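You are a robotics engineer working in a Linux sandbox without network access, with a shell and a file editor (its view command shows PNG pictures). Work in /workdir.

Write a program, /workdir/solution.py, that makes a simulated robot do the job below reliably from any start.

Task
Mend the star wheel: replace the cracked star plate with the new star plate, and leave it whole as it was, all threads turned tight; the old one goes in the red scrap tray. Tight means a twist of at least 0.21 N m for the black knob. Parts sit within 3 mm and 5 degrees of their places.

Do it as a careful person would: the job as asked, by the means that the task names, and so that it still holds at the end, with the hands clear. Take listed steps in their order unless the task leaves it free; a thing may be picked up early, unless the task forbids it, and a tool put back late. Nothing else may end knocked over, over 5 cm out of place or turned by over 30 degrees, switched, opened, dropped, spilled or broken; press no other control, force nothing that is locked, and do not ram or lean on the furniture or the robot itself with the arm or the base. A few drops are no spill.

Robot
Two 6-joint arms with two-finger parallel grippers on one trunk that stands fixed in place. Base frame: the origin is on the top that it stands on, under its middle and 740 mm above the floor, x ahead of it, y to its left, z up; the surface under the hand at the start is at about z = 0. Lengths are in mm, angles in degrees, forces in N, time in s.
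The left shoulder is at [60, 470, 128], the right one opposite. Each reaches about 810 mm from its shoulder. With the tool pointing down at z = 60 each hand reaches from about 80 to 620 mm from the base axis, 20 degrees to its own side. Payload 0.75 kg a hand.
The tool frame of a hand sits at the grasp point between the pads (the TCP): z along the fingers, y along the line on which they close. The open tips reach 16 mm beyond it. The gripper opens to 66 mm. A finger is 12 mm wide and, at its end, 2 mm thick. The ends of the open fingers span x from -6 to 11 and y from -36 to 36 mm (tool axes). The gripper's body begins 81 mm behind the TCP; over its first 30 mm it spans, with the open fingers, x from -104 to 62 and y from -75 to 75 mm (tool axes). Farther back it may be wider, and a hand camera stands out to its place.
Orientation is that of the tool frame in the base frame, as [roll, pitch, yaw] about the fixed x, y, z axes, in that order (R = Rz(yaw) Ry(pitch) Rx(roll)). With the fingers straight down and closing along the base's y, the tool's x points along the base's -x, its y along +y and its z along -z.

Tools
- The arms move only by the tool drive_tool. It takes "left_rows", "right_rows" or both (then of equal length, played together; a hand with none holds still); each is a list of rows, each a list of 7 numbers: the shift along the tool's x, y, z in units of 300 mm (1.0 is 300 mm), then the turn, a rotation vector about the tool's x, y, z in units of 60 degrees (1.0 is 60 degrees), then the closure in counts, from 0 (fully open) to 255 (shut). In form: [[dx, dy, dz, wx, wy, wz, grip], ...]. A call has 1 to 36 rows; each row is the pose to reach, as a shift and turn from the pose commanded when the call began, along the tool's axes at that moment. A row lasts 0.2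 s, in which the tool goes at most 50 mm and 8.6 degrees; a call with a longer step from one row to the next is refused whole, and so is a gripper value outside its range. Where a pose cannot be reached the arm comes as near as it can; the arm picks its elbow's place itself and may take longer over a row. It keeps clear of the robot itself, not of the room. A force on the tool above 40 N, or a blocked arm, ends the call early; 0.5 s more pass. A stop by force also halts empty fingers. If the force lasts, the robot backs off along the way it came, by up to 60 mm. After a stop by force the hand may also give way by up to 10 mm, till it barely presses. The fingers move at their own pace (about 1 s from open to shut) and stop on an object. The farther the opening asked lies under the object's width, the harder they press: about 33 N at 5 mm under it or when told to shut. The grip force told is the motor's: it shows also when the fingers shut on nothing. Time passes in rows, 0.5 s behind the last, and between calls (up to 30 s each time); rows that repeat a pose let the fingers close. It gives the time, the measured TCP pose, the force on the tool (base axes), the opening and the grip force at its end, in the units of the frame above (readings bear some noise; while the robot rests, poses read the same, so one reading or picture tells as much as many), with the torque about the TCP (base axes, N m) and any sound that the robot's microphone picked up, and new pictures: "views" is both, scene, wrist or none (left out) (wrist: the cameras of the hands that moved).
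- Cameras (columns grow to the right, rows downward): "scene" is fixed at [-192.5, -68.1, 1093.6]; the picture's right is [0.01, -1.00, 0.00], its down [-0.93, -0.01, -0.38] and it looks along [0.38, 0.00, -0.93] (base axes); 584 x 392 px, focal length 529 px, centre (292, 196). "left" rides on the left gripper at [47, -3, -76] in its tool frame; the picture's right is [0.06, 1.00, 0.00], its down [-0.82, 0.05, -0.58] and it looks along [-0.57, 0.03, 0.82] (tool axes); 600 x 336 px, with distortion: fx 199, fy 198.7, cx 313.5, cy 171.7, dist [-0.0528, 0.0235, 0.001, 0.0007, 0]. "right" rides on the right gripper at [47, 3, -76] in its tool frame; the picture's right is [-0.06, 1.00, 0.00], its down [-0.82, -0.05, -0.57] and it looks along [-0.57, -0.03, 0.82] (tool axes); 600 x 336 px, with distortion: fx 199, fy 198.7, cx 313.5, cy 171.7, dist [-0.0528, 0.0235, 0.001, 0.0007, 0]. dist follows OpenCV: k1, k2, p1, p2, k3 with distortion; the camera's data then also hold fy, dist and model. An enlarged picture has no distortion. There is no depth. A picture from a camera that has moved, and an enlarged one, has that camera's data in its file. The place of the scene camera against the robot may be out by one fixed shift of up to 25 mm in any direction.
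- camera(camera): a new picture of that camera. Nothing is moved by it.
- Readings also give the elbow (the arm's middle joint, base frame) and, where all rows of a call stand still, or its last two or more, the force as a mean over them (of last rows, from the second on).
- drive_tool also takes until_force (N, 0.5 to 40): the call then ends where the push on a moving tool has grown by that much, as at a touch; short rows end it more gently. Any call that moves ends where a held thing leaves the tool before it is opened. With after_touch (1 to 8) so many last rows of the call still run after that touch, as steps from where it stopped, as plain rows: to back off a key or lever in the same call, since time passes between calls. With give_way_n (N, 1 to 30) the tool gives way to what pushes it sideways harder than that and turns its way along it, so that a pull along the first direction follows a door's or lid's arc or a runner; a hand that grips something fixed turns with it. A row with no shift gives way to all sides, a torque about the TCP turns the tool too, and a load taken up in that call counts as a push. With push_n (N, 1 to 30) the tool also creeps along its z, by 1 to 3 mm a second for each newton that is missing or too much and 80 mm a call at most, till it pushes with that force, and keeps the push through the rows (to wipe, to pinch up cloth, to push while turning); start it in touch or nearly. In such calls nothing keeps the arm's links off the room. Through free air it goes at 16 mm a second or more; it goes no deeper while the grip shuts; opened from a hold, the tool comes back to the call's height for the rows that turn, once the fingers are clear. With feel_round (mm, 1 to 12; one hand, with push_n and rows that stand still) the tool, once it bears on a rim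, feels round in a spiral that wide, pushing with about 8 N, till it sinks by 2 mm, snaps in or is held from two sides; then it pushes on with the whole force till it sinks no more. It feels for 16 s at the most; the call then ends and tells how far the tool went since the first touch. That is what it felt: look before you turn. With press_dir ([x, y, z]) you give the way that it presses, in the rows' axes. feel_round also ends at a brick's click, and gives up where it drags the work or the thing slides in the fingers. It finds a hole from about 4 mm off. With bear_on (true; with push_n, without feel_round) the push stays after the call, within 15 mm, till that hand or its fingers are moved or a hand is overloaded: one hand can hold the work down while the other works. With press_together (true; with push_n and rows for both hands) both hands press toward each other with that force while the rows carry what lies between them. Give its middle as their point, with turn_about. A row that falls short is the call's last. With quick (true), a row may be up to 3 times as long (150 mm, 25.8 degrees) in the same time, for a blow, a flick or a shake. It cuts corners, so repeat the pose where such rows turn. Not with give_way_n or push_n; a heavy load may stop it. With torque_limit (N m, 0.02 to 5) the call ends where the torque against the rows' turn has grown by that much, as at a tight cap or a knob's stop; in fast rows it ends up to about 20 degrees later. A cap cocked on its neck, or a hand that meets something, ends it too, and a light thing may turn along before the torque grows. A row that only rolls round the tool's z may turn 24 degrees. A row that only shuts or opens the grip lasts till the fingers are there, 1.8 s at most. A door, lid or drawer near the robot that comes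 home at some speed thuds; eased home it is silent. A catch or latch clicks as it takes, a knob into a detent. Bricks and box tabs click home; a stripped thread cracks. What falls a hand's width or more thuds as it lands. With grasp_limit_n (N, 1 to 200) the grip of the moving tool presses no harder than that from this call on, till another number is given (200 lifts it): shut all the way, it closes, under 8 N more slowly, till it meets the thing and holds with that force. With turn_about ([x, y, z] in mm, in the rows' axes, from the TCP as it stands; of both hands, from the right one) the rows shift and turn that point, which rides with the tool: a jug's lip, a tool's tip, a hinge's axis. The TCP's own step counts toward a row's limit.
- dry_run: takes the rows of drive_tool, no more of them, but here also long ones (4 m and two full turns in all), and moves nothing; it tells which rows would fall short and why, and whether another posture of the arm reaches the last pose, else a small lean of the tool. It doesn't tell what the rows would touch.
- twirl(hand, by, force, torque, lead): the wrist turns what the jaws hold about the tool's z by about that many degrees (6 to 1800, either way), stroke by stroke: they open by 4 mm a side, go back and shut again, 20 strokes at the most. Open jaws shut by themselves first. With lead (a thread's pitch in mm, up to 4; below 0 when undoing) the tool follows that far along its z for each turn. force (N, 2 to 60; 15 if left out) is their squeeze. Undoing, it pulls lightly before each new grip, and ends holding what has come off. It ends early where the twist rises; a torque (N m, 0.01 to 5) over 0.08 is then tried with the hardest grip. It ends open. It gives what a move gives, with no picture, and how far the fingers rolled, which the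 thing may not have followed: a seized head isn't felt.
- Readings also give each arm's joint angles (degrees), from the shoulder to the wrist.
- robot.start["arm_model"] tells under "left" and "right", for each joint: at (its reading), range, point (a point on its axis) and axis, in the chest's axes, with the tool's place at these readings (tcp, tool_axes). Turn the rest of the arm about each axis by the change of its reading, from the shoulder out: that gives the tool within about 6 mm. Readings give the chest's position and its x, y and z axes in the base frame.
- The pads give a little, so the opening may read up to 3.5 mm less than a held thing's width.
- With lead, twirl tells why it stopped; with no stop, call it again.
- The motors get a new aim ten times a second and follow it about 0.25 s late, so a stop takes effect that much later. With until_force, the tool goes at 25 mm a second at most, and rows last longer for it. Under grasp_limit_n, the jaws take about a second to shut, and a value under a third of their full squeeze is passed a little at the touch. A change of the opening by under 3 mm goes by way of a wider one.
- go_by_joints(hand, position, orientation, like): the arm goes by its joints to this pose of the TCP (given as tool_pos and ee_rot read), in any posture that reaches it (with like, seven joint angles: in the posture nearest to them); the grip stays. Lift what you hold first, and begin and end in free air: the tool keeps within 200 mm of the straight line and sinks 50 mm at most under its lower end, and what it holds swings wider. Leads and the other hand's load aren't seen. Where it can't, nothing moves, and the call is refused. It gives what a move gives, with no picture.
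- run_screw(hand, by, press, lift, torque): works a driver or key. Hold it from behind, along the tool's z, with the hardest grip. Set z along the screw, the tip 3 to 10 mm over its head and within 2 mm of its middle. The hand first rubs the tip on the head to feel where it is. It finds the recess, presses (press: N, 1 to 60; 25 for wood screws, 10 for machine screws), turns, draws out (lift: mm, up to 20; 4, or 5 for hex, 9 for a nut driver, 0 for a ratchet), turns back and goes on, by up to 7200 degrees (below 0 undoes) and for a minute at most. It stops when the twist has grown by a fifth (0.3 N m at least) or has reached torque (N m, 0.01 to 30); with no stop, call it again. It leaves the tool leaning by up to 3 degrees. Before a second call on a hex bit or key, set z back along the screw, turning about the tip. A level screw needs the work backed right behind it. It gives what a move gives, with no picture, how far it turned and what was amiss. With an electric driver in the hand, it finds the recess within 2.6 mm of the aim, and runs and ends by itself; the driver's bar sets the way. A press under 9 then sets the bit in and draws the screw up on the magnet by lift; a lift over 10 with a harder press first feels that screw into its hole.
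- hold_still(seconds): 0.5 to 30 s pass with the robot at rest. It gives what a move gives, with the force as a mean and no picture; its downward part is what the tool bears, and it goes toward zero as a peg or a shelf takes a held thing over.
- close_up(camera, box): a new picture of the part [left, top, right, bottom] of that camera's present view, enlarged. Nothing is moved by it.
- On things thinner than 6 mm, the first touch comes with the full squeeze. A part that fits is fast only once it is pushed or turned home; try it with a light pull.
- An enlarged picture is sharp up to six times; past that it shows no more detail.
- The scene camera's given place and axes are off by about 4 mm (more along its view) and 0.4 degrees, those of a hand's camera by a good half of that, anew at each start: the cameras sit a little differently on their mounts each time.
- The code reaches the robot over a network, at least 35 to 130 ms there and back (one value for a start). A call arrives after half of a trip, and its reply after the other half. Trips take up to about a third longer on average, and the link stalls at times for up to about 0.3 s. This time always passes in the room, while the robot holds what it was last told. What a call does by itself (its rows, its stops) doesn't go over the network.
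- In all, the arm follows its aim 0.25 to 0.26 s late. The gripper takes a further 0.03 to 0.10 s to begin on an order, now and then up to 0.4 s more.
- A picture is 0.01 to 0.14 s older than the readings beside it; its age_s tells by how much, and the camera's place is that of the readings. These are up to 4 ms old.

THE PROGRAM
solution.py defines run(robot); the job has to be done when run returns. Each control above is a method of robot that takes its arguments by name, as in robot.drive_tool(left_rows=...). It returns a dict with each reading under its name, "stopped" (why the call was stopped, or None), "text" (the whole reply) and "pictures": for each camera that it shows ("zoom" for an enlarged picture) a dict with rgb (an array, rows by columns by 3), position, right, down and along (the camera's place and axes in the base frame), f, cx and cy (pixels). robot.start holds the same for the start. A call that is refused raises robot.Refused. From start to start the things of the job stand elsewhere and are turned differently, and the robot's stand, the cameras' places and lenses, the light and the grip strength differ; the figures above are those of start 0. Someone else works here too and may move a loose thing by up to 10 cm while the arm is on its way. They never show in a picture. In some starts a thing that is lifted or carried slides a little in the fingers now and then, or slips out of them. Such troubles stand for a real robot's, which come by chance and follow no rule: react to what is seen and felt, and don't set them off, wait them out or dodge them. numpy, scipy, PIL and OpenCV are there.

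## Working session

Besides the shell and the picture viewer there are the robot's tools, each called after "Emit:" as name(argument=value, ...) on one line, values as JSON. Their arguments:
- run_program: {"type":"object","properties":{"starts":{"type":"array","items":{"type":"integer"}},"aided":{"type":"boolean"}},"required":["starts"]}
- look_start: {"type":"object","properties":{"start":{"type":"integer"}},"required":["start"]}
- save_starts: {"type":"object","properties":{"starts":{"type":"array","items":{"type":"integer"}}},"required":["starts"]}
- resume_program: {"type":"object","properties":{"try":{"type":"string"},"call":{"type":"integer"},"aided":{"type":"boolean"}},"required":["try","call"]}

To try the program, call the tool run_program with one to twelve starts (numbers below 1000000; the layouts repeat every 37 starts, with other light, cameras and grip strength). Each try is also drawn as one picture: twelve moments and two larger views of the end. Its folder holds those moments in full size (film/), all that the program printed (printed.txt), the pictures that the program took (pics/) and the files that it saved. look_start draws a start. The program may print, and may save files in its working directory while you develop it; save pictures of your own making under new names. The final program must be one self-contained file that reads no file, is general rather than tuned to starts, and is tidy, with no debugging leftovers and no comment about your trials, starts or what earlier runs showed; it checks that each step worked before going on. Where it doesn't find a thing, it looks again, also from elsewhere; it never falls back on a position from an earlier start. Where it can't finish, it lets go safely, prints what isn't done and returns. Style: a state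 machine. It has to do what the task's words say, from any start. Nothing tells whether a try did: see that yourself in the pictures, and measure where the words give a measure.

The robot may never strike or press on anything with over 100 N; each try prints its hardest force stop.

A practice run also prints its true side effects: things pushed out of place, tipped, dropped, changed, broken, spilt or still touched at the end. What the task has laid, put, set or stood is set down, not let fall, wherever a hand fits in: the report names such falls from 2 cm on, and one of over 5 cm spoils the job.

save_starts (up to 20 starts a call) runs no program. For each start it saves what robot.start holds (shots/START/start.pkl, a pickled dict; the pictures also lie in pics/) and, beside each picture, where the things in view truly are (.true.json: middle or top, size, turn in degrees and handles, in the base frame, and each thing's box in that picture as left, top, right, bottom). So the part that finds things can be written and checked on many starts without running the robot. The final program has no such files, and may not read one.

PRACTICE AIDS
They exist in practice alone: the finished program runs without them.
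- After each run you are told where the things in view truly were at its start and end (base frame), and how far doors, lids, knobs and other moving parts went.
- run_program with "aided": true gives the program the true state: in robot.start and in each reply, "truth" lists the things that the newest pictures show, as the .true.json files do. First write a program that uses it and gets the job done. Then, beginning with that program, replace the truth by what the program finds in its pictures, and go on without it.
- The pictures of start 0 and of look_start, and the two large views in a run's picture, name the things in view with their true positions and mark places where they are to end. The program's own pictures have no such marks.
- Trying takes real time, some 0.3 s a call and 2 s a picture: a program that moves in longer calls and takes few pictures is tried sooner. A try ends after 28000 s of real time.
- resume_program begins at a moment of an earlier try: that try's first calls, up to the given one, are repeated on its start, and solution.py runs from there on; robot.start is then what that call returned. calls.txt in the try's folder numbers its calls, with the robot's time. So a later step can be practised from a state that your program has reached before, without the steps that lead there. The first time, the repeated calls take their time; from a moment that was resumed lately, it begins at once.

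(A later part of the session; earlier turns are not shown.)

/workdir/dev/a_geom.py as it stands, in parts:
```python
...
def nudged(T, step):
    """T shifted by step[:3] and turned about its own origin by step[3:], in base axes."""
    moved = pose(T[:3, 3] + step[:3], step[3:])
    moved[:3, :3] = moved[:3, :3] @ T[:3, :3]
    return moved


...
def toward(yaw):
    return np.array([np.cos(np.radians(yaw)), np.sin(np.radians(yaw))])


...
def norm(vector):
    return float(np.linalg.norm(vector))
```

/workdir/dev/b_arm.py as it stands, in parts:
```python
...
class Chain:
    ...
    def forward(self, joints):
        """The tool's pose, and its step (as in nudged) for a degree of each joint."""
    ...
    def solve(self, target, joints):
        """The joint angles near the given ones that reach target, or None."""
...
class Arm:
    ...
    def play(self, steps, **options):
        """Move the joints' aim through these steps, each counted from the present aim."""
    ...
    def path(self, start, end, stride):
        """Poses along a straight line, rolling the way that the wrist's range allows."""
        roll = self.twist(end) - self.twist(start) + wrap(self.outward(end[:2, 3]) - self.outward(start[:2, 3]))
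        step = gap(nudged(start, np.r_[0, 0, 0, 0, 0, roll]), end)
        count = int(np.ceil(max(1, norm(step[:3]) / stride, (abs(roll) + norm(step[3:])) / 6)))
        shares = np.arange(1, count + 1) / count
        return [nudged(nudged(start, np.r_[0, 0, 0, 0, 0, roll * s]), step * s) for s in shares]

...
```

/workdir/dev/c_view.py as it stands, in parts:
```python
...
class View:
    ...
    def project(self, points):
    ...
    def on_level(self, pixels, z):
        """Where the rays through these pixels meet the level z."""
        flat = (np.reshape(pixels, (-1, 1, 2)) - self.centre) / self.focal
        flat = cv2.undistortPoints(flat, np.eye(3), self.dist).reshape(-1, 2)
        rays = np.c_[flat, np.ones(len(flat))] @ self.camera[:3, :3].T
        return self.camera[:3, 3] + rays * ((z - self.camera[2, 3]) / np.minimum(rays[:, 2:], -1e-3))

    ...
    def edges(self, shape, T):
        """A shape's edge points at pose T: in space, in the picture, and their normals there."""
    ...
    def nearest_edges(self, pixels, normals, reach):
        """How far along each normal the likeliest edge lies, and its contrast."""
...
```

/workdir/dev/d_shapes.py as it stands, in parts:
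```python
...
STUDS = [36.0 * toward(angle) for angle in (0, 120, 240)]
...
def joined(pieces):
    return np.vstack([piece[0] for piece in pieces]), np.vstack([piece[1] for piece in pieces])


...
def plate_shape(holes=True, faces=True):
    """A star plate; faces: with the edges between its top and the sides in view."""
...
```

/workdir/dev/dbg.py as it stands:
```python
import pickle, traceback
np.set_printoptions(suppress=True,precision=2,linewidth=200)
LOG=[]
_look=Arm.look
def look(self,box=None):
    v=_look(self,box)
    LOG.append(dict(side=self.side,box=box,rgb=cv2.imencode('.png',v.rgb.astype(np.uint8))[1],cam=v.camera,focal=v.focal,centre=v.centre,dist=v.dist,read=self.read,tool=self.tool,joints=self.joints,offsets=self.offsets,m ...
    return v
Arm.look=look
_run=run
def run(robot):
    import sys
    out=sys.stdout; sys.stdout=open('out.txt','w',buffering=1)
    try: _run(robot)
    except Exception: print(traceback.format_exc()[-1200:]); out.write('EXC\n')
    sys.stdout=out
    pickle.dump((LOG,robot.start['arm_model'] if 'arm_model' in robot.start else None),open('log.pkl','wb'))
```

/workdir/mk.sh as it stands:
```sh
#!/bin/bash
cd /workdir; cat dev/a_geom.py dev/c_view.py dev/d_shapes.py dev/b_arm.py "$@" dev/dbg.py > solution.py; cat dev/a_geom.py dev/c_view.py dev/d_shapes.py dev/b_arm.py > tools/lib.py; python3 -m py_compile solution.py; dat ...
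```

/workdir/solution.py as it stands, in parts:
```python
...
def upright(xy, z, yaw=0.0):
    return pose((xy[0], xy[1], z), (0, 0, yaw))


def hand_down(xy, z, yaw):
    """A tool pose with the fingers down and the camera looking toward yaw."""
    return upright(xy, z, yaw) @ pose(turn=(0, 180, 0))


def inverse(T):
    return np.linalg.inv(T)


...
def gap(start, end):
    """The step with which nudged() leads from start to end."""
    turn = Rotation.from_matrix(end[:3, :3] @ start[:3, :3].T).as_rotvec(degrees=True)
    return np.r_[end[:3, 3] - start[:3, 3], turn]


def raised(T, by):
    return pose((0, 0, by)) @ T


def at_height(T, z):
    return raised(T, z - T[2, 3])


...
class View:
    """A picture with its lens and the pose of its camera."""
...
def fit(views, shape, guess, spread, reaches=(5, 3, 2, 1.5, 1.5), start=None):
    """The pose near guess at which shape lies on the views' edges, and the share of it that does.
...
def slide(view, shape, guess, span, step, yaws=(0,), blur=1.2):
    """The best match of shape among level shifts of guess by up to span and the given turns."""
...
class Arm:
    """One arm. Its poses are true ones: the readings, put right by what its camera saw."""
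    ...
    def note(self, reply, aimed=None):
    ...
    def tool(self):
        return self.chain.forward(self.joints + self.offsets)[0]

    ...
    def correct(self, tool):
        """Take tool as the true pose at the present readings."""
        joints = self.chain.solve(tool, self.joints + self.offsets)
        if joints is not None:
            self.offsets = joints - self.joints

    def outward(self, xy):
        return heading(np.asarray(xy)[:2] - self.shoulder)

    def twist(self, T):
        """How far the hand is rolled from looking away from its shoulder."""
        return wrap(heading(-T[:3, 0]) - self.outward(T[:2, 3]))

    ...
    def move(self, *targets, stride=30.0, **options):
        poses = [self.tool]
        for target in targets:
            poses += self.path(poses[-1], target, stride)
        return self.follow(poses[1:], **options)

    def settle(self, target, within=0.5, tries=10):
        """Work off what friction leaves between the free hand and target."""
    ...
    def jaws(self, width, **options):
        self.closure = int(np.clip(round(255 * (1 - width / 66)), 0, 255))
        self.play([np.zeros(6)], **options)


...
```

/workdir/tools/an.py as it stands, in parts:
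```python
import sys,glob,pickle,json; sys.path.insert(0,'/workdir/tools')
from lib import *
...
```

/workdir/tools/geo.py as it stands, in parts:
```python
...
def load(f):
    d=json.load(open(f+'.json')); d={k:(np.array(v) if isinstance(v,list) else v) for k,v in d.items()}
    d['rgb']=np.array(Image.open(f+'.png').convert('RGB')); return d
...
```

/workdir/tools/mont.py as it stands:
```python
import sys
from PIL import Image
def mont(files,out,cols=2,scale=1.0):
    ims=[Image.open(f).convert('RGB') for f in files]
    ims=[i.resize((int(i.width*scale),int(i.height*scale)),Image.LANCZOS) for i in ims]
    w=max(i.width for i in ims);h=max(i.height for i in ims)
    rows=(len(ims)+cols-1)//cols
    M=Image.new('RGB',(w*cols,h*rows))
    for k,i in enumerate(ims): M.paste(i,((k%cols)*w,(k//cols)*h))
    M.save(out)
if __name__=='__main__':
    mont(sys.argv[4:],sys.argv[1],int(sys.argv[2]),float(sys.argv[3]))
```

View /tmp/a.png

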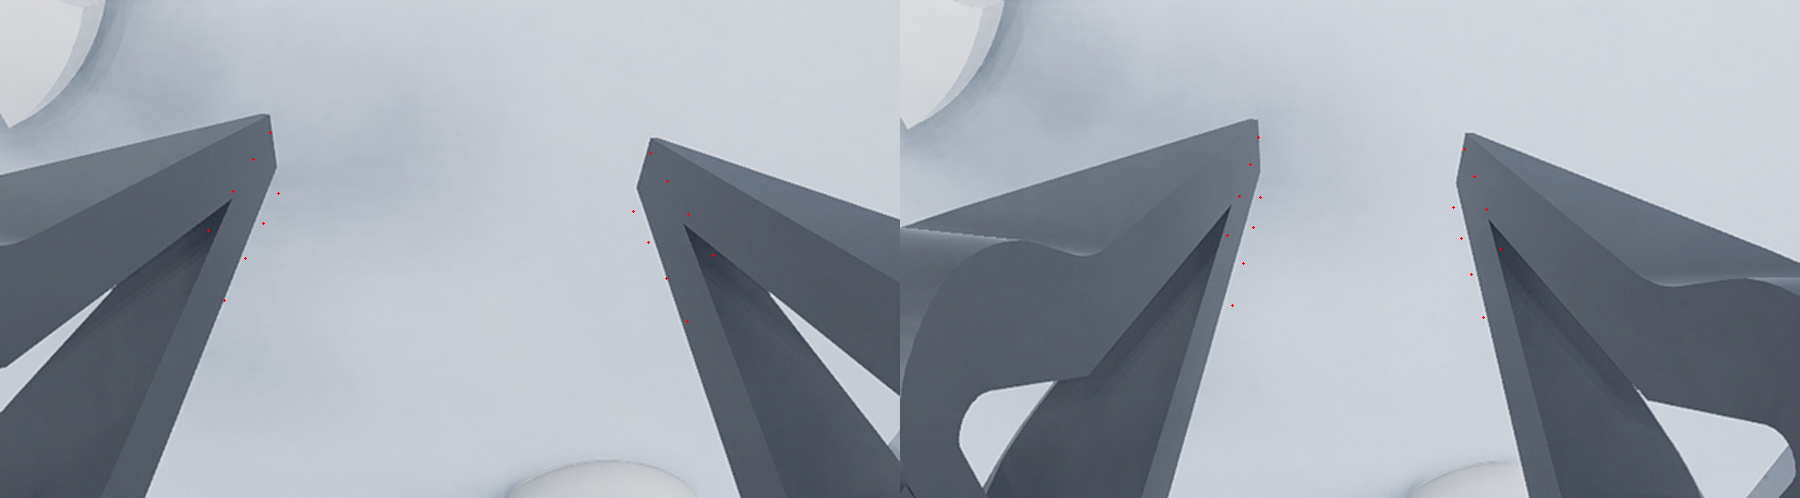

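```bash
cd /workdir; cat > /tmp/f.py <<'EOF'
import sys; sys.path.insert(0,'/workdir/tools')
from an import *
from scipy.optimize import least_squares
D=pickle.load(open('/tmp/fing.pkl','rb'))
def seg(a,b,n):
    a,b=np.array(a,float),np.array(b,float); t=(np.arange(n)+1)/(n+1)
    return a+(b-a)*t[:,None],np.tile((b-a)/norm(b-a),(n,1))
def fing(g,w):
    xa,xb,y0,th,xa2,ya2,xb2,yb2=g; P=[]
    for s in (-1,1):
        y=w/2+y0
        P+=[seg((xa,s*y,16),(xb,s*y,16),10),seg((xa,s*y,16),(xa2,s*(y+ya2),-14),20),seg((xb,s*(y+th),16),(xb2,s*(y+yb2),-14),20)]
    return joined(P)
x=np.r_[-2.5,7.5,0,1.5,-6,0,17,17,np.zeros(16)]
def M(x,i,v): c=x[8+4*i:12+4*i]; return np.r_[c[0],c[1],c[2],0,0,c[3]]
base=[[v.camera.copy() for v,w in d] for d in D]
for reach in (25,20,15,10,6,4,2,1.5,1.5):
    T=[]
    for i,d in enumerate(D):
        for j,(v,w) in enumerate(d):
            v.camera=nudged(base[i][j],M(x,i,v))
            _,px,n=v.edges(lambda e:fing(x[:8],w),np.eye(4)); m,c=v.nearest_edges(px,n,reach); T.append((i,j,v,w,px+n*m[:,None],n))
    def res(x):
        R=[]
        for i,j,v,w,t,n in T:
            v.camera=nudged(base[i][j],M(x,i,v)); R.append(((v.project(fing(x[:8],w)[0])-t)*n).sum(1))
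        return np.concatenate(R+[x[8::4]*3,x[9::4]*.1,[(x[3]-1.2)*10]])
    r=least_squares(res,x,loss='cauchy',f_scale=reach/4);x=r.x
print(x[:8],x[8:].reshape(4,4),np.median(np.abs(r.fun)),np.abs(r.fun[:2400]).reshape(24,100).mean(1))
EOF
python3 /tmp/f.py
```

```text
[ -1.4    8.51  -0.01   1.76 -12.11   2.97  14.62  14.82] [[ 0.05 -0.14 -1.49 -0.27]
 [-0.03  0.12  3.68  0.17]
 [ 0.06 -0.   -0.93 -0.07]
 [-0.09  0.   -1.12 -0.24]] 0.16142404488431622 [0.12 0.17 0.16 0.23 0.14 0.2  0.14 0.19 0.24 0.16 0.27 0.24 0.12 0.21 0.18 0.33 0.25 0.51 0.13 0.13 0.11 0.2  0.16 0.17]
```

```bash
cd /workdir
cat >> dev/d_shapes.py <<'EOF'
def segment(start, end, count):
    start, end = np.array(start, float), np.array(end, float)
    shares = (np.arange(count)[:, None] + 1) / (count + 1)
    return start + (end - start) * shares, np.tile((end - start) / norm(end - start), (count, 1))


def finger_shape(width):
    """The outline of the fingers' ends, in the tool's frame."""
    pieces = []
    for side in (-1, 1):
        y = side * width / 2
        pieces += [segment((-1.4, y, 16), (8.5, y, 16), 14),
                   segment((-1.4, y, 16), (-12.1, y + side * 2.97, -14), 24),
                   segment((8.5, y + side * 1.76, 16), (14.6, y + side * 14.8, -14), 24)]
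    return lambda eye: joined(pieces)


EOF
cat > dev/common.py <<'EOF'
def calib(a):
    v=a.look((163,90,463,258)); v.camera=a.mount; sh=finger_shape(a.width)
    S,sc=slide(v,sh,np.eye(4),10,.5,blur=2.5)
    F,share=fit([v],sh,np.eye(4),(4,4,4,.1,.1,.25),reaches=(10,7,5,3,2,1.5,1.5),start=S)
    a.mount=inverse(F)@a.mount; print('calib',a.side,round(sc,2),round(share,2),gap(np.eye(4),F))
def locate(a,B,shape,span=25):
    v=a.look()
    S,sc=slide(v,shape,B,span,1.5)
    F,sh=fit([v],shape,B,(15,15,15,5,5,5),start=S)
    T=B@inverse(F)@a.tool; print('locate',round(sc,2),round(sh,2),gap(a.tool,T),'->',T[:3,3]); a.correct(T)
def tell(a,r):
    known=('tool_pos','ee_rot','wrist_force','wrist_torque','width','grasp_force','joint angles','elbow','chest','joints allow','mean force','clock')
    print('  ',a.robot._n,r['clock'],a.tool[:3,3],round(a.twist(a.tool)),'w',a.width,'g',r[a.side+'_grasp_force'],'F',a.force,r[a.side+'_wrist_torque'],'|',r['stopped'],'|',[l for l in r['text'].split('\n') if not any(k in l.split(':')[0] for k in known)])
def shot(robot,P,size=110):
    v=View(robot.start['pictures']['scene']); u=v.project(np.array(P,float))
    robot.close_up(camera='scene',box=[int(u[0]-size/2),int(u[1]-size/3),int(u[0]+size/2),int(u[1]+size/3)])
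EOF
cat > dev/e5.py <<'EOF'
def run(robot):
    L,R=Arm(robot,'left'),Arm(robot,'right')
    W=np.array([t for t in robot.start['truth'] if t['name']=='blue star plate'][0]['centre'][:2])
    B=upright(W,92,0)
    R.move(hand_down((280,-470),250,0))
    L.move(hand_down((280,470),250,0),hand_down((290,490),110,0)); calib(L)
    L.jaws(46)
    k=W+STUDS[0]; yaw=L.outward(k)
    L.move(at_height(L.tool,200),hand_down(k,200,yaw)); locate(L,B,plate_shape(False,False))
    T=hand_down(k,150,yaw); L.move(T); L.settle(T); locate(L,B,plate_shape(False,False),5)
    L.settle(T); T=hand_down(k,124,yaw); L.move(T,stride=8); print(gap(L.tool,T)); L.settle(T); tell(L,L.reply)
    locate(L,B,plate_shape(False,False),3); shot(robot,(*k,115))
    for i in range(4):
        r=L.note(robot.twirl(hand='left',by=-720,force=30,lead=-1.25,torque=1.0)); tell(L,r)
        L.look((213,115,413,227))
        if L.width<31: L.closure=255; break
    shot(robot,(*k,115))
    L.move(raised(L.tool,30),stride=8,until_force=15); tell(L,L.reply); L.look();L.look((213,115,413,227)); shot(robot,(*k,115))
EOF
./mk.sh dev/common.py dev/e5.py
```

```text
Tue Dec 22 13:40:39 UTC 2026
```

Emit:
run_program(starts=[5], aided=true)

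```text
start 5: the program ran to its end; ended at 307 s after 36 calls; force stops 0; side effects: none; picture: runs/010_start5/film.png
truly, at the start (base frame, mm): new star plate middle [166.0, 215.0, 29.0], turned -95.0 degrees; blue star plate middle [175.0, 50.0, 97.0], turned -90.0 degrees; spacer middle [211.0, 50.0, 76.0], turned -90.0 degrees; spacer middle [157.0, 81.0, 76.0], turned -90.0 degrees; spacer middle [157.0, 19.0, 76.0], turned -90.0 degrees; black knob middle [211.0, 50.0, 113.0], turned -90.0 degrees; black knob middle [157.0, 81.0, 113.0], turned -90.0 degrees; black knob middle [157.0, 19.0, 113.0], turned -90.0 degrees; cracked star plate middle [175.0, 50.0, 55.0], turned -90.0 degrees; red scrap tray top [205.0, -240.0, 4.0], turned 180.0 degrees; star wheel leaflet middle [488.0, 74.0, 133.0], turned -87.0 degrees; plate stand middle [166.0, 215.0, 12.0], turned -115.0 degrees; red scrap tray middle [205.0, -240.0, 14.0], turned -90.0 degrees
truly, at the end (base frame, mm): new star plate middle [166.0, 215.0, 29.0], turned -95.0 degrees; blue star plate middle [175.0, 50.0, 97.0], turned -90.0 degrees; spacer middle [211.0, 50.0, 76.0], turned -90.0 degrees; spacer middle [157.0, 81.0, 76.0], turned -90.0 degrees; spacer middle [157.0, 19.0, 76.0], turned -90.0 degrees; black knob middle [221.0, 59.0, 113.0], turned 126.0 degrees; black knob middle [157.0, 81.0, 113.0], turned -90.0 degrees; black knob middle [157.0, 19.0, 113.0], turned -90.0 degrees; cracked star plate middle [175.0, 50.0, 55.0], turned -90.0 degrees; red scrap tray top [205.0, -240.0, 4.0], turned 180.0 degrees; plate stand middle [166.0, 215.0, 12.0], turned -115.0 degrees; star wheel leaflet middle [488.0, 74.0, 133.0], turned -87.0 degrees; red scrap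 tray middle [205.0, -240.0, 14.0], turned -90.0 degrees; masking tape middle [535.0, -450.0, 13.0], turned -90.0 degrees
```

```bash
cd /workdir; d=$(ls -d runs/* | tail -1); cat $d/out.txt; python3 tools/mont.py /tmp/a.png 3 0.85 $(ls $d/pics/*.png | tail -n +7)
```

```text
calib left 0.99 1.0 [-2.94  1.31 -0.13  0.01 -0.03  0.04]
locate 0.66 0.87 [-2.38  1.79  1.42 -0.84  2.3  -2.43] -> [206.82  51.49 198.92]
locate 0.7 0.82 [-0.14  0.19  0.2   0.04  0.    0.01] -> [210.97  50.66 151.61]
[-0.62 -0.09  1.4  -0.19  0.19 -0.09]
   22 27.6 [211.02  50.48 123.11] 0 w 45.8 g 0.1 F [ 0.6  0.6 -1.8] [0.05, 0.06, 0.01] | None | []
locate 0.65 0.71 [ 0.16 -0.36 -0.35  0.24  0.07  0.03] -> [211.17  50.12 122.77]
   25 96.9 [211.82  50.53 119.65] 147 w 65.9 g 0.1 F [-0.9  2.8 -1.2] [-0.09, -0.01, -0.01] | None | ['fingers rolled: -424.0', 'strokes: 4']
   27 159.1 [210.84  49.37 119.01] 144 w 42.4 g 0.0 F [ 0.5 -1.1  0.8] [0.14, 0.04, 0.0] | None | ['fingers rolled: -720.0', 'strokes: 5']
   29 225.4 [211.73  49.72 120.12] 143 w 65.5 g 0.0 F [-1.   0.8 -0.9] [-0.12, 0.05, 0.0] | None | ['fingers rolled: -540.0', 'strokes: 4']
   31 304.0 [211.62  53.3  125.22] 149 w 65.7 g 0.0 F [-0.1  0.1  0.7] [0.11, 0.0, 0.02] | None | ['fingers rolled: -720.0', 'strokes: 5']
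   34 306.4 [211.38  53.26 151.33] 149 w 45.8 g 0.0 F [ 0.7 -0.2 -3.6] [-0.12, -0.1, 0.02] | None | []
```

View /tmp/a.png

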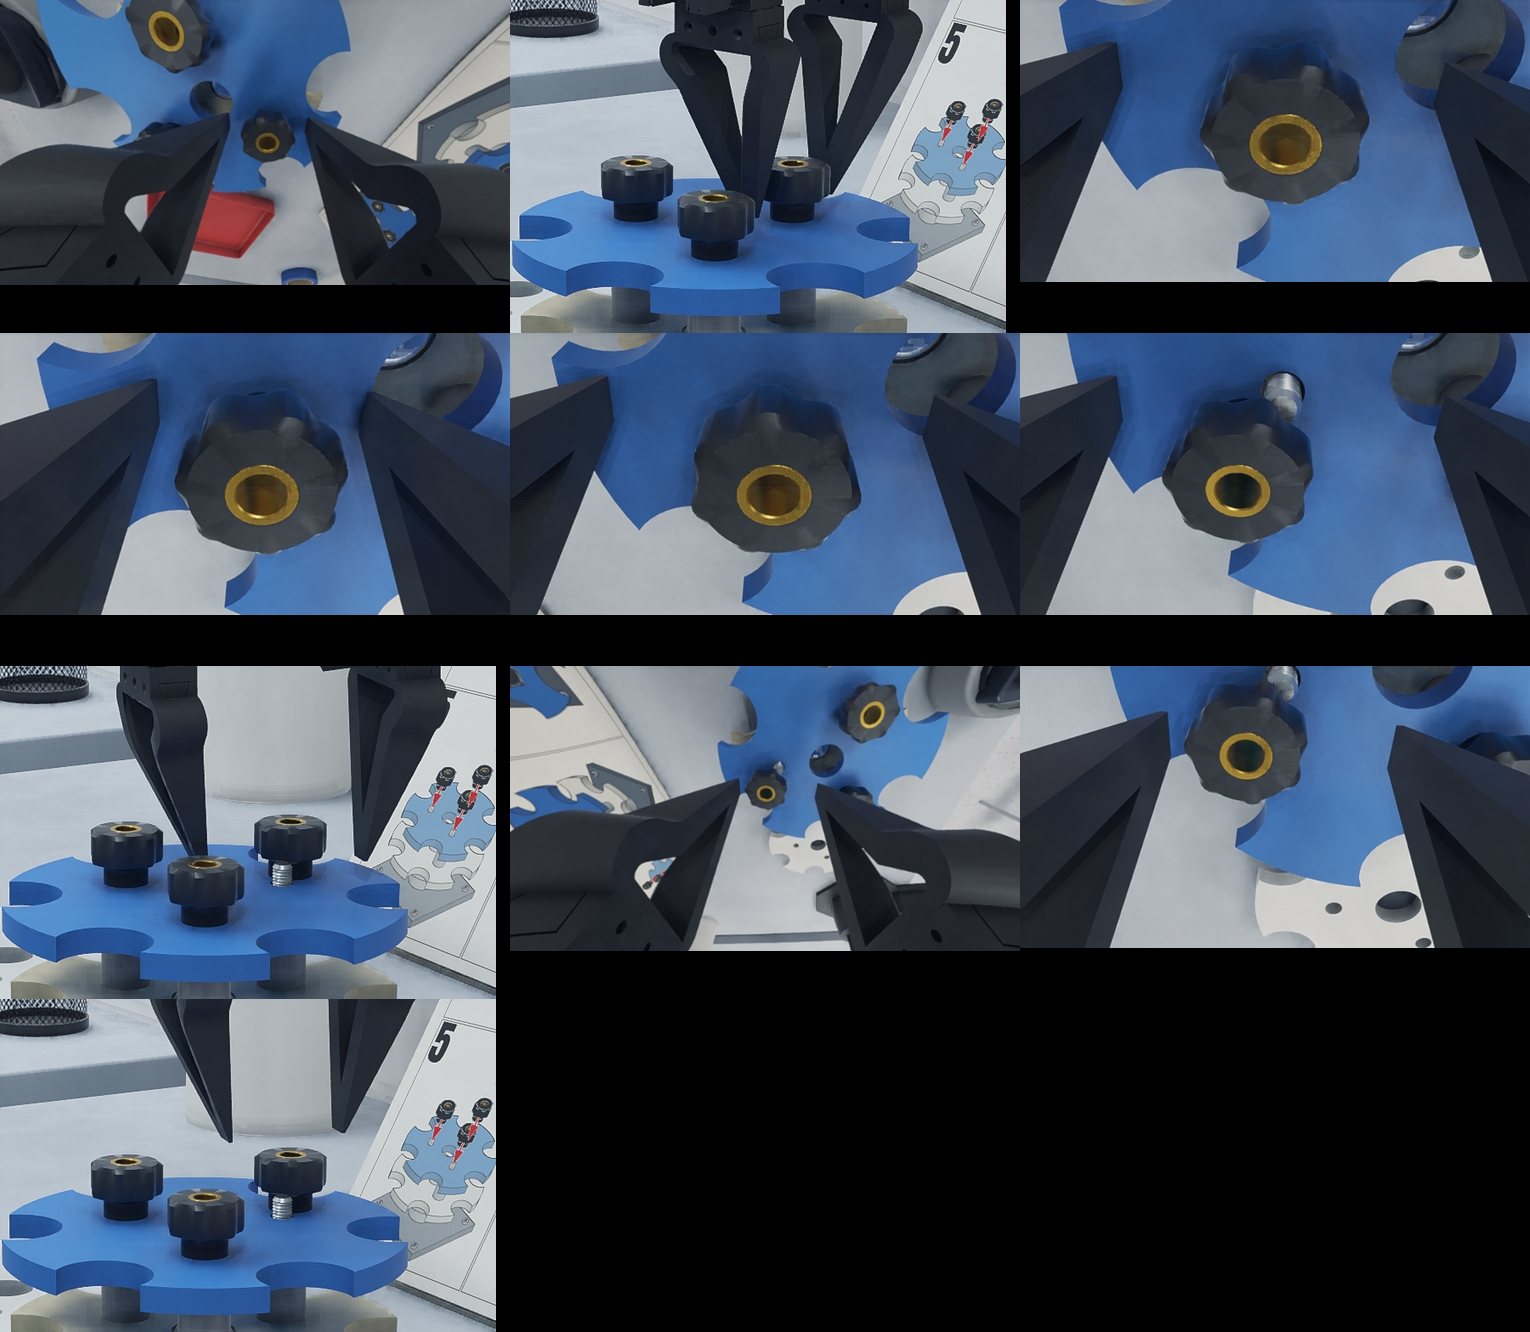

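```bash
cd /workdir
cat >> dev/common.py <<'EOF'
def roll(a,by,rise=0,step=22,**kw):
    n=int(np.ceil(abs(by)/step))
    rows=[[0,0,-rise*k/n/300,0,0,by*k/n/60,a.closure] for k in range(1,n+1)]
    J=a.chain.forward(a.joints)[1]; z=a.read[:3,2]
    return a.note(a.robot.drive_tool(**{a.side+'_rows':rows},**kw),np.linalg.solve(J,np.r_[-z*rise,0,0,0])+np.r_[0,0,0,0,0,by*np.sign(J[3:,5]@z)])
def shift(a,d,n=2,**kw):
    J=a.chain.forward(a.joints+a.offsets)[1]; s=np.linalg.solve(J,np.r_[d,0,0,0])
    return a.play([s*k/n for k in range(1,n+1)],**kw)
def ring(a,k):
    v=a.look((253,130,373,220)); rgb=v.rgb
    m=((rgb[...,0]-rgb[...,2])>25).astype(np.uint8)
    cs=cv2.findContours(m,cv2.RETR_EXTERNAL,cv2.CHAIN_APPROX_NONE)[0]
    if not cs: return print('no ring')
    c=max(cs,key=cv2.contourArea)[:,0].astype(float)
    best=None
    for z in np.arange(100,190,.1):
        P=v.on_level(c,z)[:,:2]; s=np.linalg.lstsq(np.c_[2*P,np.ones(len(P))],(P**2).sum(1),rcond=None)[0]
        e=norm(s[:2]-k)
        if best is None or e<best[0]: best=(e,z,np.sqrt(s[2]+s[:2]@s[:2]))
    print('     ring',np.array(best))
EOF
cat > dev/e5.py <<'EOF'
def run(robot):
    L,R=Arm(robot,'left'),Arm(robot,'right')
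    W=np.array([t for t in robot.start['truth'] if t['name']=='blue star plate'][0]['centre'][:2])
    B=upright(W,92,0)
    R.move(hand_down((280,-470),250,0))
    L.move(hand_down((280,470),250,0),hand_down((290,490),110,0)); calib(L)
    L.jaws(42)
    k=W+STUDS[0]; yaw=L.outward(k)-160
    L.move(at_height(L.tool,200),hand_down(k,200,yaw)); locate(L,B,plate_shape(False,False))
    T=hand_down(k,150,yaw); L.move(T); L.settle(T)
    T=hand_down(k,123,yaw); L.move(T,stride=8); L.settle(T); tell(L,L.reply)
    locate(L,B,plate_shape(False,False),3); ring(L,k)
    for i in range(9):
        print('stroke',i)
        L.jaws(0); tell(L,L.reply)
        tell(L,roll(L,-315,rise=0))
        z=L.tool[2,3]
        tell(L,shift(L,(0,0,10)))
        if L.tool[2,3]-z>6: break
        tell(L,shift(L,(0,0,-9)))
        L.jaws(42); roll(L,315); tell(L,L.reply)
        locate(L,B,plate_shape(False,False),3); ring(L,k)
    shot(robot,(*k,115))
    L.move(raised(L.tool,20),stride=8,until_force=15); tell(L,L.reply); L.look();L.look((213,115,413,227)); shot(robot,(*k,115),60)
EOF
./mk.sh dev/common.py dev/e5.py
```

```text
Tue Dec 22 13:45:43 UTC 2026
```

Emit:
run_program(starts=[5], aided=true)

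```text
start 5: the program ran to its end; ended at 140 s after 99 calls; force stops 0; side effects: none; picture: runs/011_start5/film.png
truly, at the start (base frame, mm): new star plate middle [166.0, 215.0, 29.0], turned -95.0 degrees; blue star plate middle [175.0, 50.0, 97.0], turned -90.0 degrees; spacer middle [211.0, 50.0, 76.0], turned -90.0 degrees; spacer middle [157.0, 81.0, 76.0], turned -90.0 degrees; spacer middle [157.0, 19.0, 76.0], turned -90.0 degrees; black knob middle [211.0, 50.0, 113.0], turned -90.0 degrees; black knob middle [157.0, 81.0, 113.0], turned -90.0 degrees; black knob middle [157.0, 19.0, 113.0], turned -90.0 degrees; cracked star plate middle [175.0, 50.0, 55.0], turned -90.0 degrees; red scrap tray top [205.0, -240.0, 4.0], turned 180.0 degrees; star wheel leaflet middle [488.0, 74.0, 133.0], turned -87.0 degrees; plate stand middle [166.0, 215.0, 12.0], turned -115.0 degrees; red scrap tray middle [205.0, -240.0, 14.0], turned -90.0 degrees
truly, at the end (base frame, mm): new star plate middle [166.0, 215.0, 29.0], turned -95.0 degrees; blue star plate middle [175.0, 50.0, 97.0], turned -90.0 degrees; spacer middle [211.0, 50.0, 76.0], turned -90.0 degrees; spacer middle [157.0, 81.0, 76.0], turned -90.0 degrees; spacer middle [157.0, 19.0, 76.0], turned -90.0 degrees; black knob middle [211.0, 50.0, 120.0], turned -138.0 degrees; black knob middle [157.0, 81.0, 113.0], turned -90.0 degrees; black knob middle [157.0, 19.0, 113.0], turned -90.0 degrees; cracked star plate middle [175.0, 50.0, 55.0], turned -90.0 degrees; red scrap tray top [205.0, -240.0, 4.0], turned 180.0 degrees; plate stand middle [166.0, 215.0, 12.0], turned -115.0 degrees; star wheel leaflet middle [488.0, 74.0, 133.0], turned -87.0 degrees; red scrap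 tray middle [205.0, -240.0, 14.0], turned -90.0 degrees; masking tape middle [535.0, -450.0, 13.0], turned -90.0 degrees
```

```bash
cd /workdir; d=$(ls -d runs/* | tail -1); cat $d/out.txt | sed 's/| None | \[\]//'; python3 tools/mont.py /tmp/a.png 3 0.85 $(ls $d/pics/*.png | tail -n 3)
```

```text
calib left 0.99 1.0 [-2.94  1.31 -0.13  0.01 -0.03  0.04]
locate 0.52 0.84 [-2.21  1.58  1.28 -1.01  2.1  -2.39] -> [208.09  50.48 198.98]
   21 32.2 [210.68  49.72 122.45] -160 w 41.8 g 0.0 F [0.1 0.8 0.8] [0.14, 0.07, 0.0] 
locate 0.52 0.64 [ 0.04  0.28  0.1  -0.1  -0.1   0.07] -> [210.72  50.   122.55]
     ring [  0.01 124.1    6.29]
stroke 0
   24 33.5 [210.92  50.   122.44] -160 w 27.2 g 32.9 F [-1.7  6.3  0.6] [-0.37, -0.01, -0.01] 
   25 37.1 [210.7   50.22 123.21] 154 w 27.2 g 32.9 F [-1.9  6.4  4.1] [0.04, -0.23, -0.06] 
   26 38.1 [210.69  50.19 123.32] 154 w 27.2 g 33.1 F [  0.4   0.1 -15. ] [-0.19, -0.2, -0.08] 
   27 39.1 [210.79  50.19 123.32] 154 w 27.2 g 33.1 F [0.3 0.9 6.9] [0.24, -0.09, -0.02] 
   29 43.7 [210.83  48.79 121.96] -160 w 42.0 g 0.1 F [ 0.5 -2.3  2. ] [0.06, 0.05, 0.02] 
locate 0.53 0.63 [-0.04 -0.05 -0.17 -0.06  0.02 -0.13] -> [210.79  48.74 121.79]
     ring [  0.03 125.1    6.31]
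stroke 1
   32 45.1 [211.58  49.26 121.55] -160 w 28.2 g 32.4 F [ 1.3 -3.5  3.3] [0.32, -0.19, -0.03] 
   33 48.7 [210.89  48.94 122.88] 154 w 28.3 g 33.4 F [ 1.  -2.7  3.1] [0.2, -0.08, -0.05] 
   34 49.7 [210.98  48.92 122.9 ] 154 w 28.3 g 32.7 F [  1.   -3.7 -16.9] [-0.2, -0.17, -0.06] 
   35 50.7 [210.98  48.92 122.9 ] 154 w 28.3 g 32.9 F [-0.4 -2.2  2.2] [0.14, -0.06, -0.04] 
   37 55.3 [211.27  49.43 122.48] -160 w 42.2 g 0.0 F [ 0.  -2.4 -0.4] [0.1, 0.01, 0.03] 
locate 0.53 0.64 [-0.31 -0.09 -0.25  0.04  0.01 -0.03] -> [210.96  49.34 122.22]
     ring [  0.03 126.2    6.31]
stroke 2
   40 56.6 [211.06  49.65 121.82] -160 w 28.1 g 33.2 F [ 1.7 -3.1  1. ] [0.19, -0.04, 0.0] 
   41 60.2 [210.46  49.64 122.92] 154 w 28.1 g 32.6 F [ 1.4 -1.1  4.7] [0.19, 0.28, -0.02] 
   42 61.2 [210.46  49.64 122.92] 155 w 28.1 g 32.7 F [  1.7  -3.7 -16.6] [-0.24, -0.03, -0.06] 
   43 62.2 [210.46  49.64 122.92] 155 w 28.1 g 32.8 F [ 0.5 -2.5  3.7] [0.18, 0.11, 0.01] 
   45 66.8 [210.86  49.46 122.81] -160 w 42.2 g 0.1 F [-0.6  0.6 -0.8] [-0.1, 0.0, 0.02] 
locate 0.52 0.64 [ 0.34 -0.13  0.27  0.09  0.05  0.03] -> [211.2   49.33 123.08]
     ring [  0.06 127.2    6.31]
stroke 3
   48 68.3 [211.29  49.43 123.08] -160 w 27.6 g 32.6 F [ 1.2 -2.6  4.2] [0.12, 0.1, -0.05] 
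   49 71.9 [211.09  49.62 123.98] 154 w 27.5 g 33.5 F [ 0.6 -1.   0.9] [0.18, 0.21, -0.02] 
   50 72.9 [211.08  49.5  124.  ] 154 w 27.5 g 33.3 F [  0.2   0.  -17.4] [-0.23, -0.21, -0.01] 
   51 73.9 [211.18  49.5  124.  ] 154 w 27.5 g 32.6 F [ 2.3 -2.1  3. ] [0.25, 0.23, -0.01] 
   53 78.5 [211.01  48.2  123.61] -160 w 42.2 g 0.1 F [-0.7  1.2 -0.3] [-0.09, -0.02, -0.02] 
locate 0.52 0.64 [ 0.05  0.52  0.09 -0.02 -0.1  -0.04] -> [211.06  48.72 123.71]
     ring [  0.05 128.4    6.31]
stroke 4
   56 80.0 [211.75  49.23 123.48] -160 w 27.5 g 33.1 F [ 1.6 -4.3  1.8] [0.1, -0.01, 0.02] 
   57 83.6 [210.95  49.13 124.68] 154 w 27.5 g 33.2 F [ 1.8 -4.8  4. ] [0.12, 0.21, -0.02] 
   58 84.6 [210.94  49.12 124.78] 154 w 27.5 g 33.5 F [  1.7  -1.8 -19.3] [-0.27, -0.04, -0.07] 
   59 85.6 [210.94  49.12 124.68] 154 w 27.5 g 32.9 F [ 2.3 -4.1  3.2] [0.18, 0.2, -0.03] 
   61 90.2 [210.85  49.03 123.59] -160 w 42.4 g 0.0 F [ 0.4 -2.2  0. ] [-0.04, 0.0, 0.04] 
locate 0.52 0.64 [ 0.08 -0.46 -0.01 -0.04  0.08  0.04] -> [210.93  48.57 123.58]
     ring [  0.25 129.6    6.29]
stroke 5
   64 91.5 [212.03  48.68 123.66] -160 w 28.4 g 33.2 F [ 1.2 -5.1 -1.5] [0.17, 0.02, 0.02] 
   65 95.1 [210.83  48.47 124.59] 154 w 28.4 g 33.1 F [ 1.4 -3.4  0.8] [0.17, 0.1, -0.04] 
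   66 96.1 [210.92  48.46 124.39] 154 w 27.6 g 32.9 F [  1.7  -3.1 -19.8] [-0.23, -0.25, 0.0] 
   67 97.1 [210.92  48.46 124.19] 154 w 27.5 g 33.3 F [ 0.1 -1.1 -0.2] [0.17, 0.01, 0.01] 
   69 101.8 [211.03  48.37 123.68] -160 w 42.2 g 0.1 F [ 0.7 -1.5 -1.6] [-0.05, -0.07, 0.0] 
locate 0.52 0.62 [-0.11  0.03 -0.16 -0.01  0.03 -0.09] -> [210.92  48.4  123.52]
     ring [  0.04 130.6    6.31]
stroke 6
   72 103.3 [211.91  48.9  123.61] -160 w 26.8 g 33.0 F [ 1.3 -3.6 -0.4] [0.11, 0.01, 0.0] 
   73 106.9 [210.71  49.01 124.2 ] 154 w 26.8 g 33.1 F [ 1.3 -3.4  0.8] [0.07, 0.08, -0.01] 
   74 107.9 [209.84  50.87 128.38] 154 w 26.8 g 33.5 F [-1.3  1.8 -3.5] [-0.12, -0.04, -0.02] 
   75 108.9 [211.01  47.79 127.91] 154 w 26.8 g 32.5 F [ 0.9 -4.9  1. ] [0.13, 0.04, 0.03] 
   77 113.6 [210.81  48.4  126.5 ] -160 w 41.9 g 0.0 F [-0.1 -2.5 -0.1] [0.02, 0.06, 0.04] 
locate 0.51 0.65 [-0.12  0.22  0.03  0.01 -0.04  0.16] -> [210.69  48.62 126.54]
     ring [  0.22 131.8    6.26]
stroke 7
   80 115.1 [212.49  49.11 126.54] -160 w 27.1 g 33.0 F [ 0.7 -2.7 -0.1] [0.13, -0.02, 0.01] 
   81 118.7 [210.69  49.12 126.63] 154 w 27.1 g 32.9 F [ 1.5 -3.6 -0.2] [0.09, 0.07, 0.02] 
   82 119.8 [209.71  51.88 128.92] 155 w 27.1 g 32.9 F [ 0.4  0.1 -4.1] [-0.06, -0.03, 0.0] 
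   83 120.8 [210.89  48.51 128.93] 155 w 27.1 g 32.7 F [ 1.3 -4.4  2.5] [0.16, 0.03, -0.03] 
   85 125.3 [210.48  48.91 128.43] -160 w 42.2 g 0.1 F [ 1.  -1.4  0. ] [0.04, 0.02, 0.02] 
locate 0.52 0.68 [ 0.05 -0.28  0.13  0.01  0.02 -0.12] -> [210.54  48.64 128.56]
     ring [  0.14 130.9    6.35]
stroke 8
   88 126.9 [211.33  48.85 128.44] -160 w 27.7 g 33.2 F [ 0.1 -0.8  1.7] [0.0, 0.1, 0.03] 
   89 130.5 [210.43  49.14 128.55] 154 w 27.7 g 33.2 F [-0.1 -1.6  0.2] [0.12, 0.03, -0.01] 
   90 131.5 [210.06  51.29 131.27] 154 w 27.7 g 33.7 F [-2.   2.7 -3.4] [-0.13, -0.05, -0.04] 
   91 132.5 [210.84  47.82 130.78] 154 w 27.7 g 32.7 F [ 1.8 -3.2  2. ] [0.13, -0.04, -0.04] 
   93 137.1 [211.24  48.63 129.77] -160 w 41.9 g 0.0 F [ 1.8 -3.8  0.6] [0.14, 0.03, 0.02] 
locate 0.5 0.65 [-0.13  0.06 -0.29  0.02 -0.08  0.1 ] -> [211.11  48.69 129.48]
     ring [  0.04 131.1    6.33]
   97 139.2 [210.94  49.22 145.93] -160 w 41.9 g 0.0 F [ 0.3 -0.1 -2.5] [-0.1, -0.07, -0.03] 
```

View /tmp/a.png

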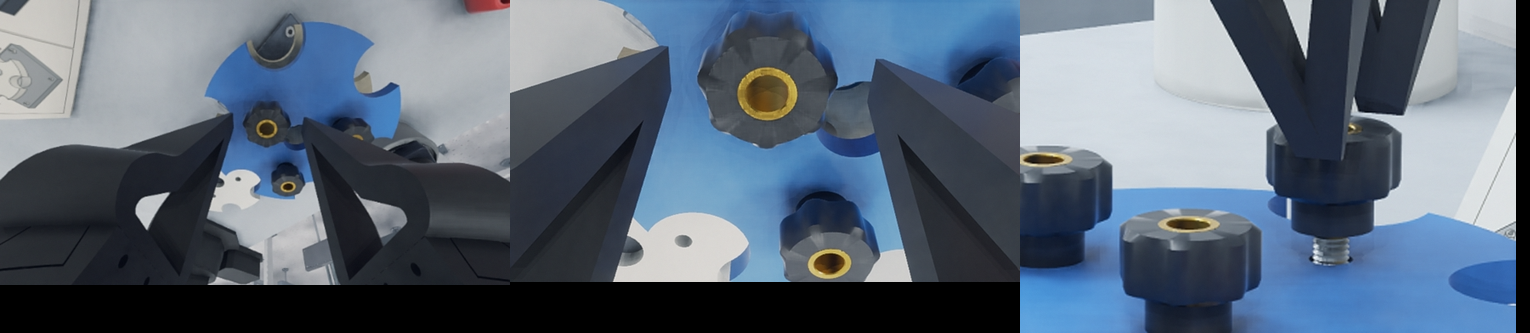

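```bash
cd /workdir
cat > dev/e6.py <<'EOF'
def run(robot):
    L,R=Arm(robot,'left'),Arm(robot,'right')
    W=np.array([t for t in robot.start['truth'] if t['name']=='blue star plate'][0]['centre'][:2])
    B=upright(W,92,0); C=upright(W,50,0)
    R.move(hand_down((280,-470),250,0),hand_down((290,-490),110,0)); calib(R); R.move(hand_down((280,-470),250,0))
    L.move(hand_down((280,470),250,0),hand_down((290,490),110,0)); calib(L)
    L.jaws(42)
    def setdown(a,xy,z,yaw,w,up=160):
        a.move(at_height(a.tool,up),hand_down(xy,up,yaw),hand_down(xy,z+14,yaw)); a.settle(hand_down(xy,z+14,yaw),1.5); tell(a,a.reply); a.look()
        for i in range(7):
            a.move(hand_down(xy,z+9-3*i,yaw)); print('     z',z+9-3*i,round(a.tool[2,3],1),a.force)
            if a.tool[2,3]-(z+9-3*i)>3.5: break
        a.jaws(w); a.move(hand_down(xy,z+50,yaw),stride=12); a.look()
    for j in range(3):
        k=W+STUDS[j]; yaw=L.outward(k)-160
        L.move(at_height(L.tool,180),hand_down(k,180,yaw)); locate(L,B,plate_shape(False,False))
        T=hand_down(k,150,yaw); L.move(T); L.settle(T,1.5)
        T=hand_down(k,123,yaw); L.move(T,stride=8); L.settle(T)
        for i in range(9):
            L.jaws(0); roll(L,-315,rise=1.1)
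            if i>=6:
                z=L.tool[2,3]
                tell(L,shift(L,(0,0,10)))
                if L.tool[2,3]-z>1.5: break
                shift(L,(0,0,-10))
            L.jaws(42); roll(L,315)
        h=z-131
        L.move(raised(L.tool,20),stride=8); L.look((213,115,413,227))
        setdown(L,(330,470+50*j),22+h,0,42)
    def tooth(a,P,ang,dz):
        xy=P[:2,3]+60.6*toward(ang); z=P[2,3]+17-dz
        a.jaws(52); a.move(at_height(a.tool,180),hand_down(xy,170,ang+180)); locate(a,P,plate_shape(False,True))
        T=hand_down(xy,z+25,ang+180); a.move(T); a.settle(T,1.5); locate(a,P,plate_shape(False,True),4)
        T=hand_down(xy,z,ang+180); a.move(T,stride=8); a.settle(T); a.jaws(0); tell(a,a.reply)
        G=inverse(a.tool)@P
        for up in list(range(12,int(135-P[2,3]),12)):
            a.move(raised(T,up),stride=4); tell(a,a.reply)
            v=a.look(); F,sh=fit([v],plate_shape(),a.tool@G,(3,3,3,3,3,3),reaches=(8,5,3,2,1.5,1.5)); print('   held',round(sh,2),gap(P,F),gap(a.tool@G,F))
        shot(robot,(*W,100),130)
        return z-P[2,3]
    h=tooth(L,B,120,0)
    setdown(L,np.array((290,350))+60.6*toward(150),h,-30,52)
    for j in range(3):
        k=W+STUDS[j]; yaw=L.outward(k)
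        L.jaws(36); L.move(at_height(L.tool,170),hand_down(k,170,yaw)); locate(L,C,plate_shape(False,True))
        T=hand_down(k,135,yaw); L.move(T); L.settle(T,1.5); L.look((213,65,413,177))
        T=hand_down(k,84,yaw); L.move(T,stride=8); L.settle(T); L.jaws(0); tell(L,L.reply); h=L.tool[2,3]-60
        L.move(raised(T,70),stride=6); tell(L,L.reply); L.look((213,100,413,212))
        setdown(L,(260,480+50*j),h,0,36)
    L.move(hand_down((280,470),200,0))
    shot(robot,(*W,70),110)
    h=tooth(R,C,240,0)
    tr=W+(30,-290)
    setdown(R,tr+60.6*toward(240),h+4,60,52)
    R.move(at_height(R.tool,200),hand_down((280,-470),200,0))
    shot(robot,(*W,70),100)
    L.move(hand_down(W+(0,30),170,-60)); L.look(); L.look((213,35,413,147))
    L.move(hand_down(W+(-60,130),170,-60)); L.look()
    pickle.dump([(a.mount,a.offsets) for a in (L,R)],open('st.pkl','wb'))
EOF
./mk.sh dev/common.py dev/e6.py
```

```text
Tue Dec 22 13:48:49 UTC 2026
```

Emit:
run_program(starts=[5], aided=true)

```text
start 5: the program ran to its end; ended at 491 s after 330 calls; force stops 2, the hardest at 40 N; side effects: none; picture: runs/012_start5/film.png
truly, at the start (base frame, mm): new star plate middle [166.0, 215.0, 29.0], turned -95.0 degrees; blue star plate middle [175.0, 50.0, 97.0], turned -90.0 degrees; spacer middle [211.0, 50.0, 76.0], turned -90.0 degrees; spacer middle [157.0, 81.0, 76.0], turned -90.0 degrees; spacer middle [157.0, 19.0, 76.0], turned -90.0 degrees; black knob middle [211.0, 50.0, 113.0], turned -90.0 degrees; black knob middle [157.0, 81.0, 113.0], turned -90.0 degrees; black knob middle [157.0, 19.0, 113.0], turned -90.0 degrees; cracked star plate middle [175.0, 50.0, 55.0], turned -90.0 degrees; red scrap tray top [205.0, -240.0, 4.0],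 turned 180.0 degrees; star wheel leaflet middle [488.0, 74.0, 133.0], turned -87.0 degrees; plate stand middle [166.0, 215.0, 12.0], turned -115.0 degrees; red scrap tray middle [205.0, -240.0, 14.0], turned -90.0 degrees
truly, at the end (base frame, mm): new star plate middle [166.0, 215.0, 29.0], turned -95.0 degrees; blue star plate middle [294.0, 349.0, 5.0], turned -61.0 degrees; spacer middle [264.0, 482.0, 16.0], turned -21.0 degrees; spacer middle [264.0, 533.0, 16.0], turned -21.0 degrees; spacer middle [264.0, 583.0, 16.0], turned -21.0 degrees; black knob middle [331.0, 471.0, 11.0], turned -138.0 degrees; black knob middle [337.0, 522.0, 11.0], turned -135.0 degrees; black knob middle [334.0, 573.0, 11.0], turned -129.0 degrees; cracked star plate middle [210.0, -236.0, 9.0], turned -89.0 degrees; red scrap tray top [205.0, -240.0, 4.0], turned 180.0 degrees; plate stand middle [166.0, 215.0, 12.0], turned -115.0 degrees; masking tape middle [535.0, -450.0, 13.0], turned -90.0 degrees; red scrap tray middle [205.0, -240.0, 14.0], turned -90.0 degrees; star wheel leaflet middle [488.0, 74.0, 133.0], turned -87.0 degrees; parts bin middle [495.0, -820.0, 63.0], turned -90.0 degrees
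```

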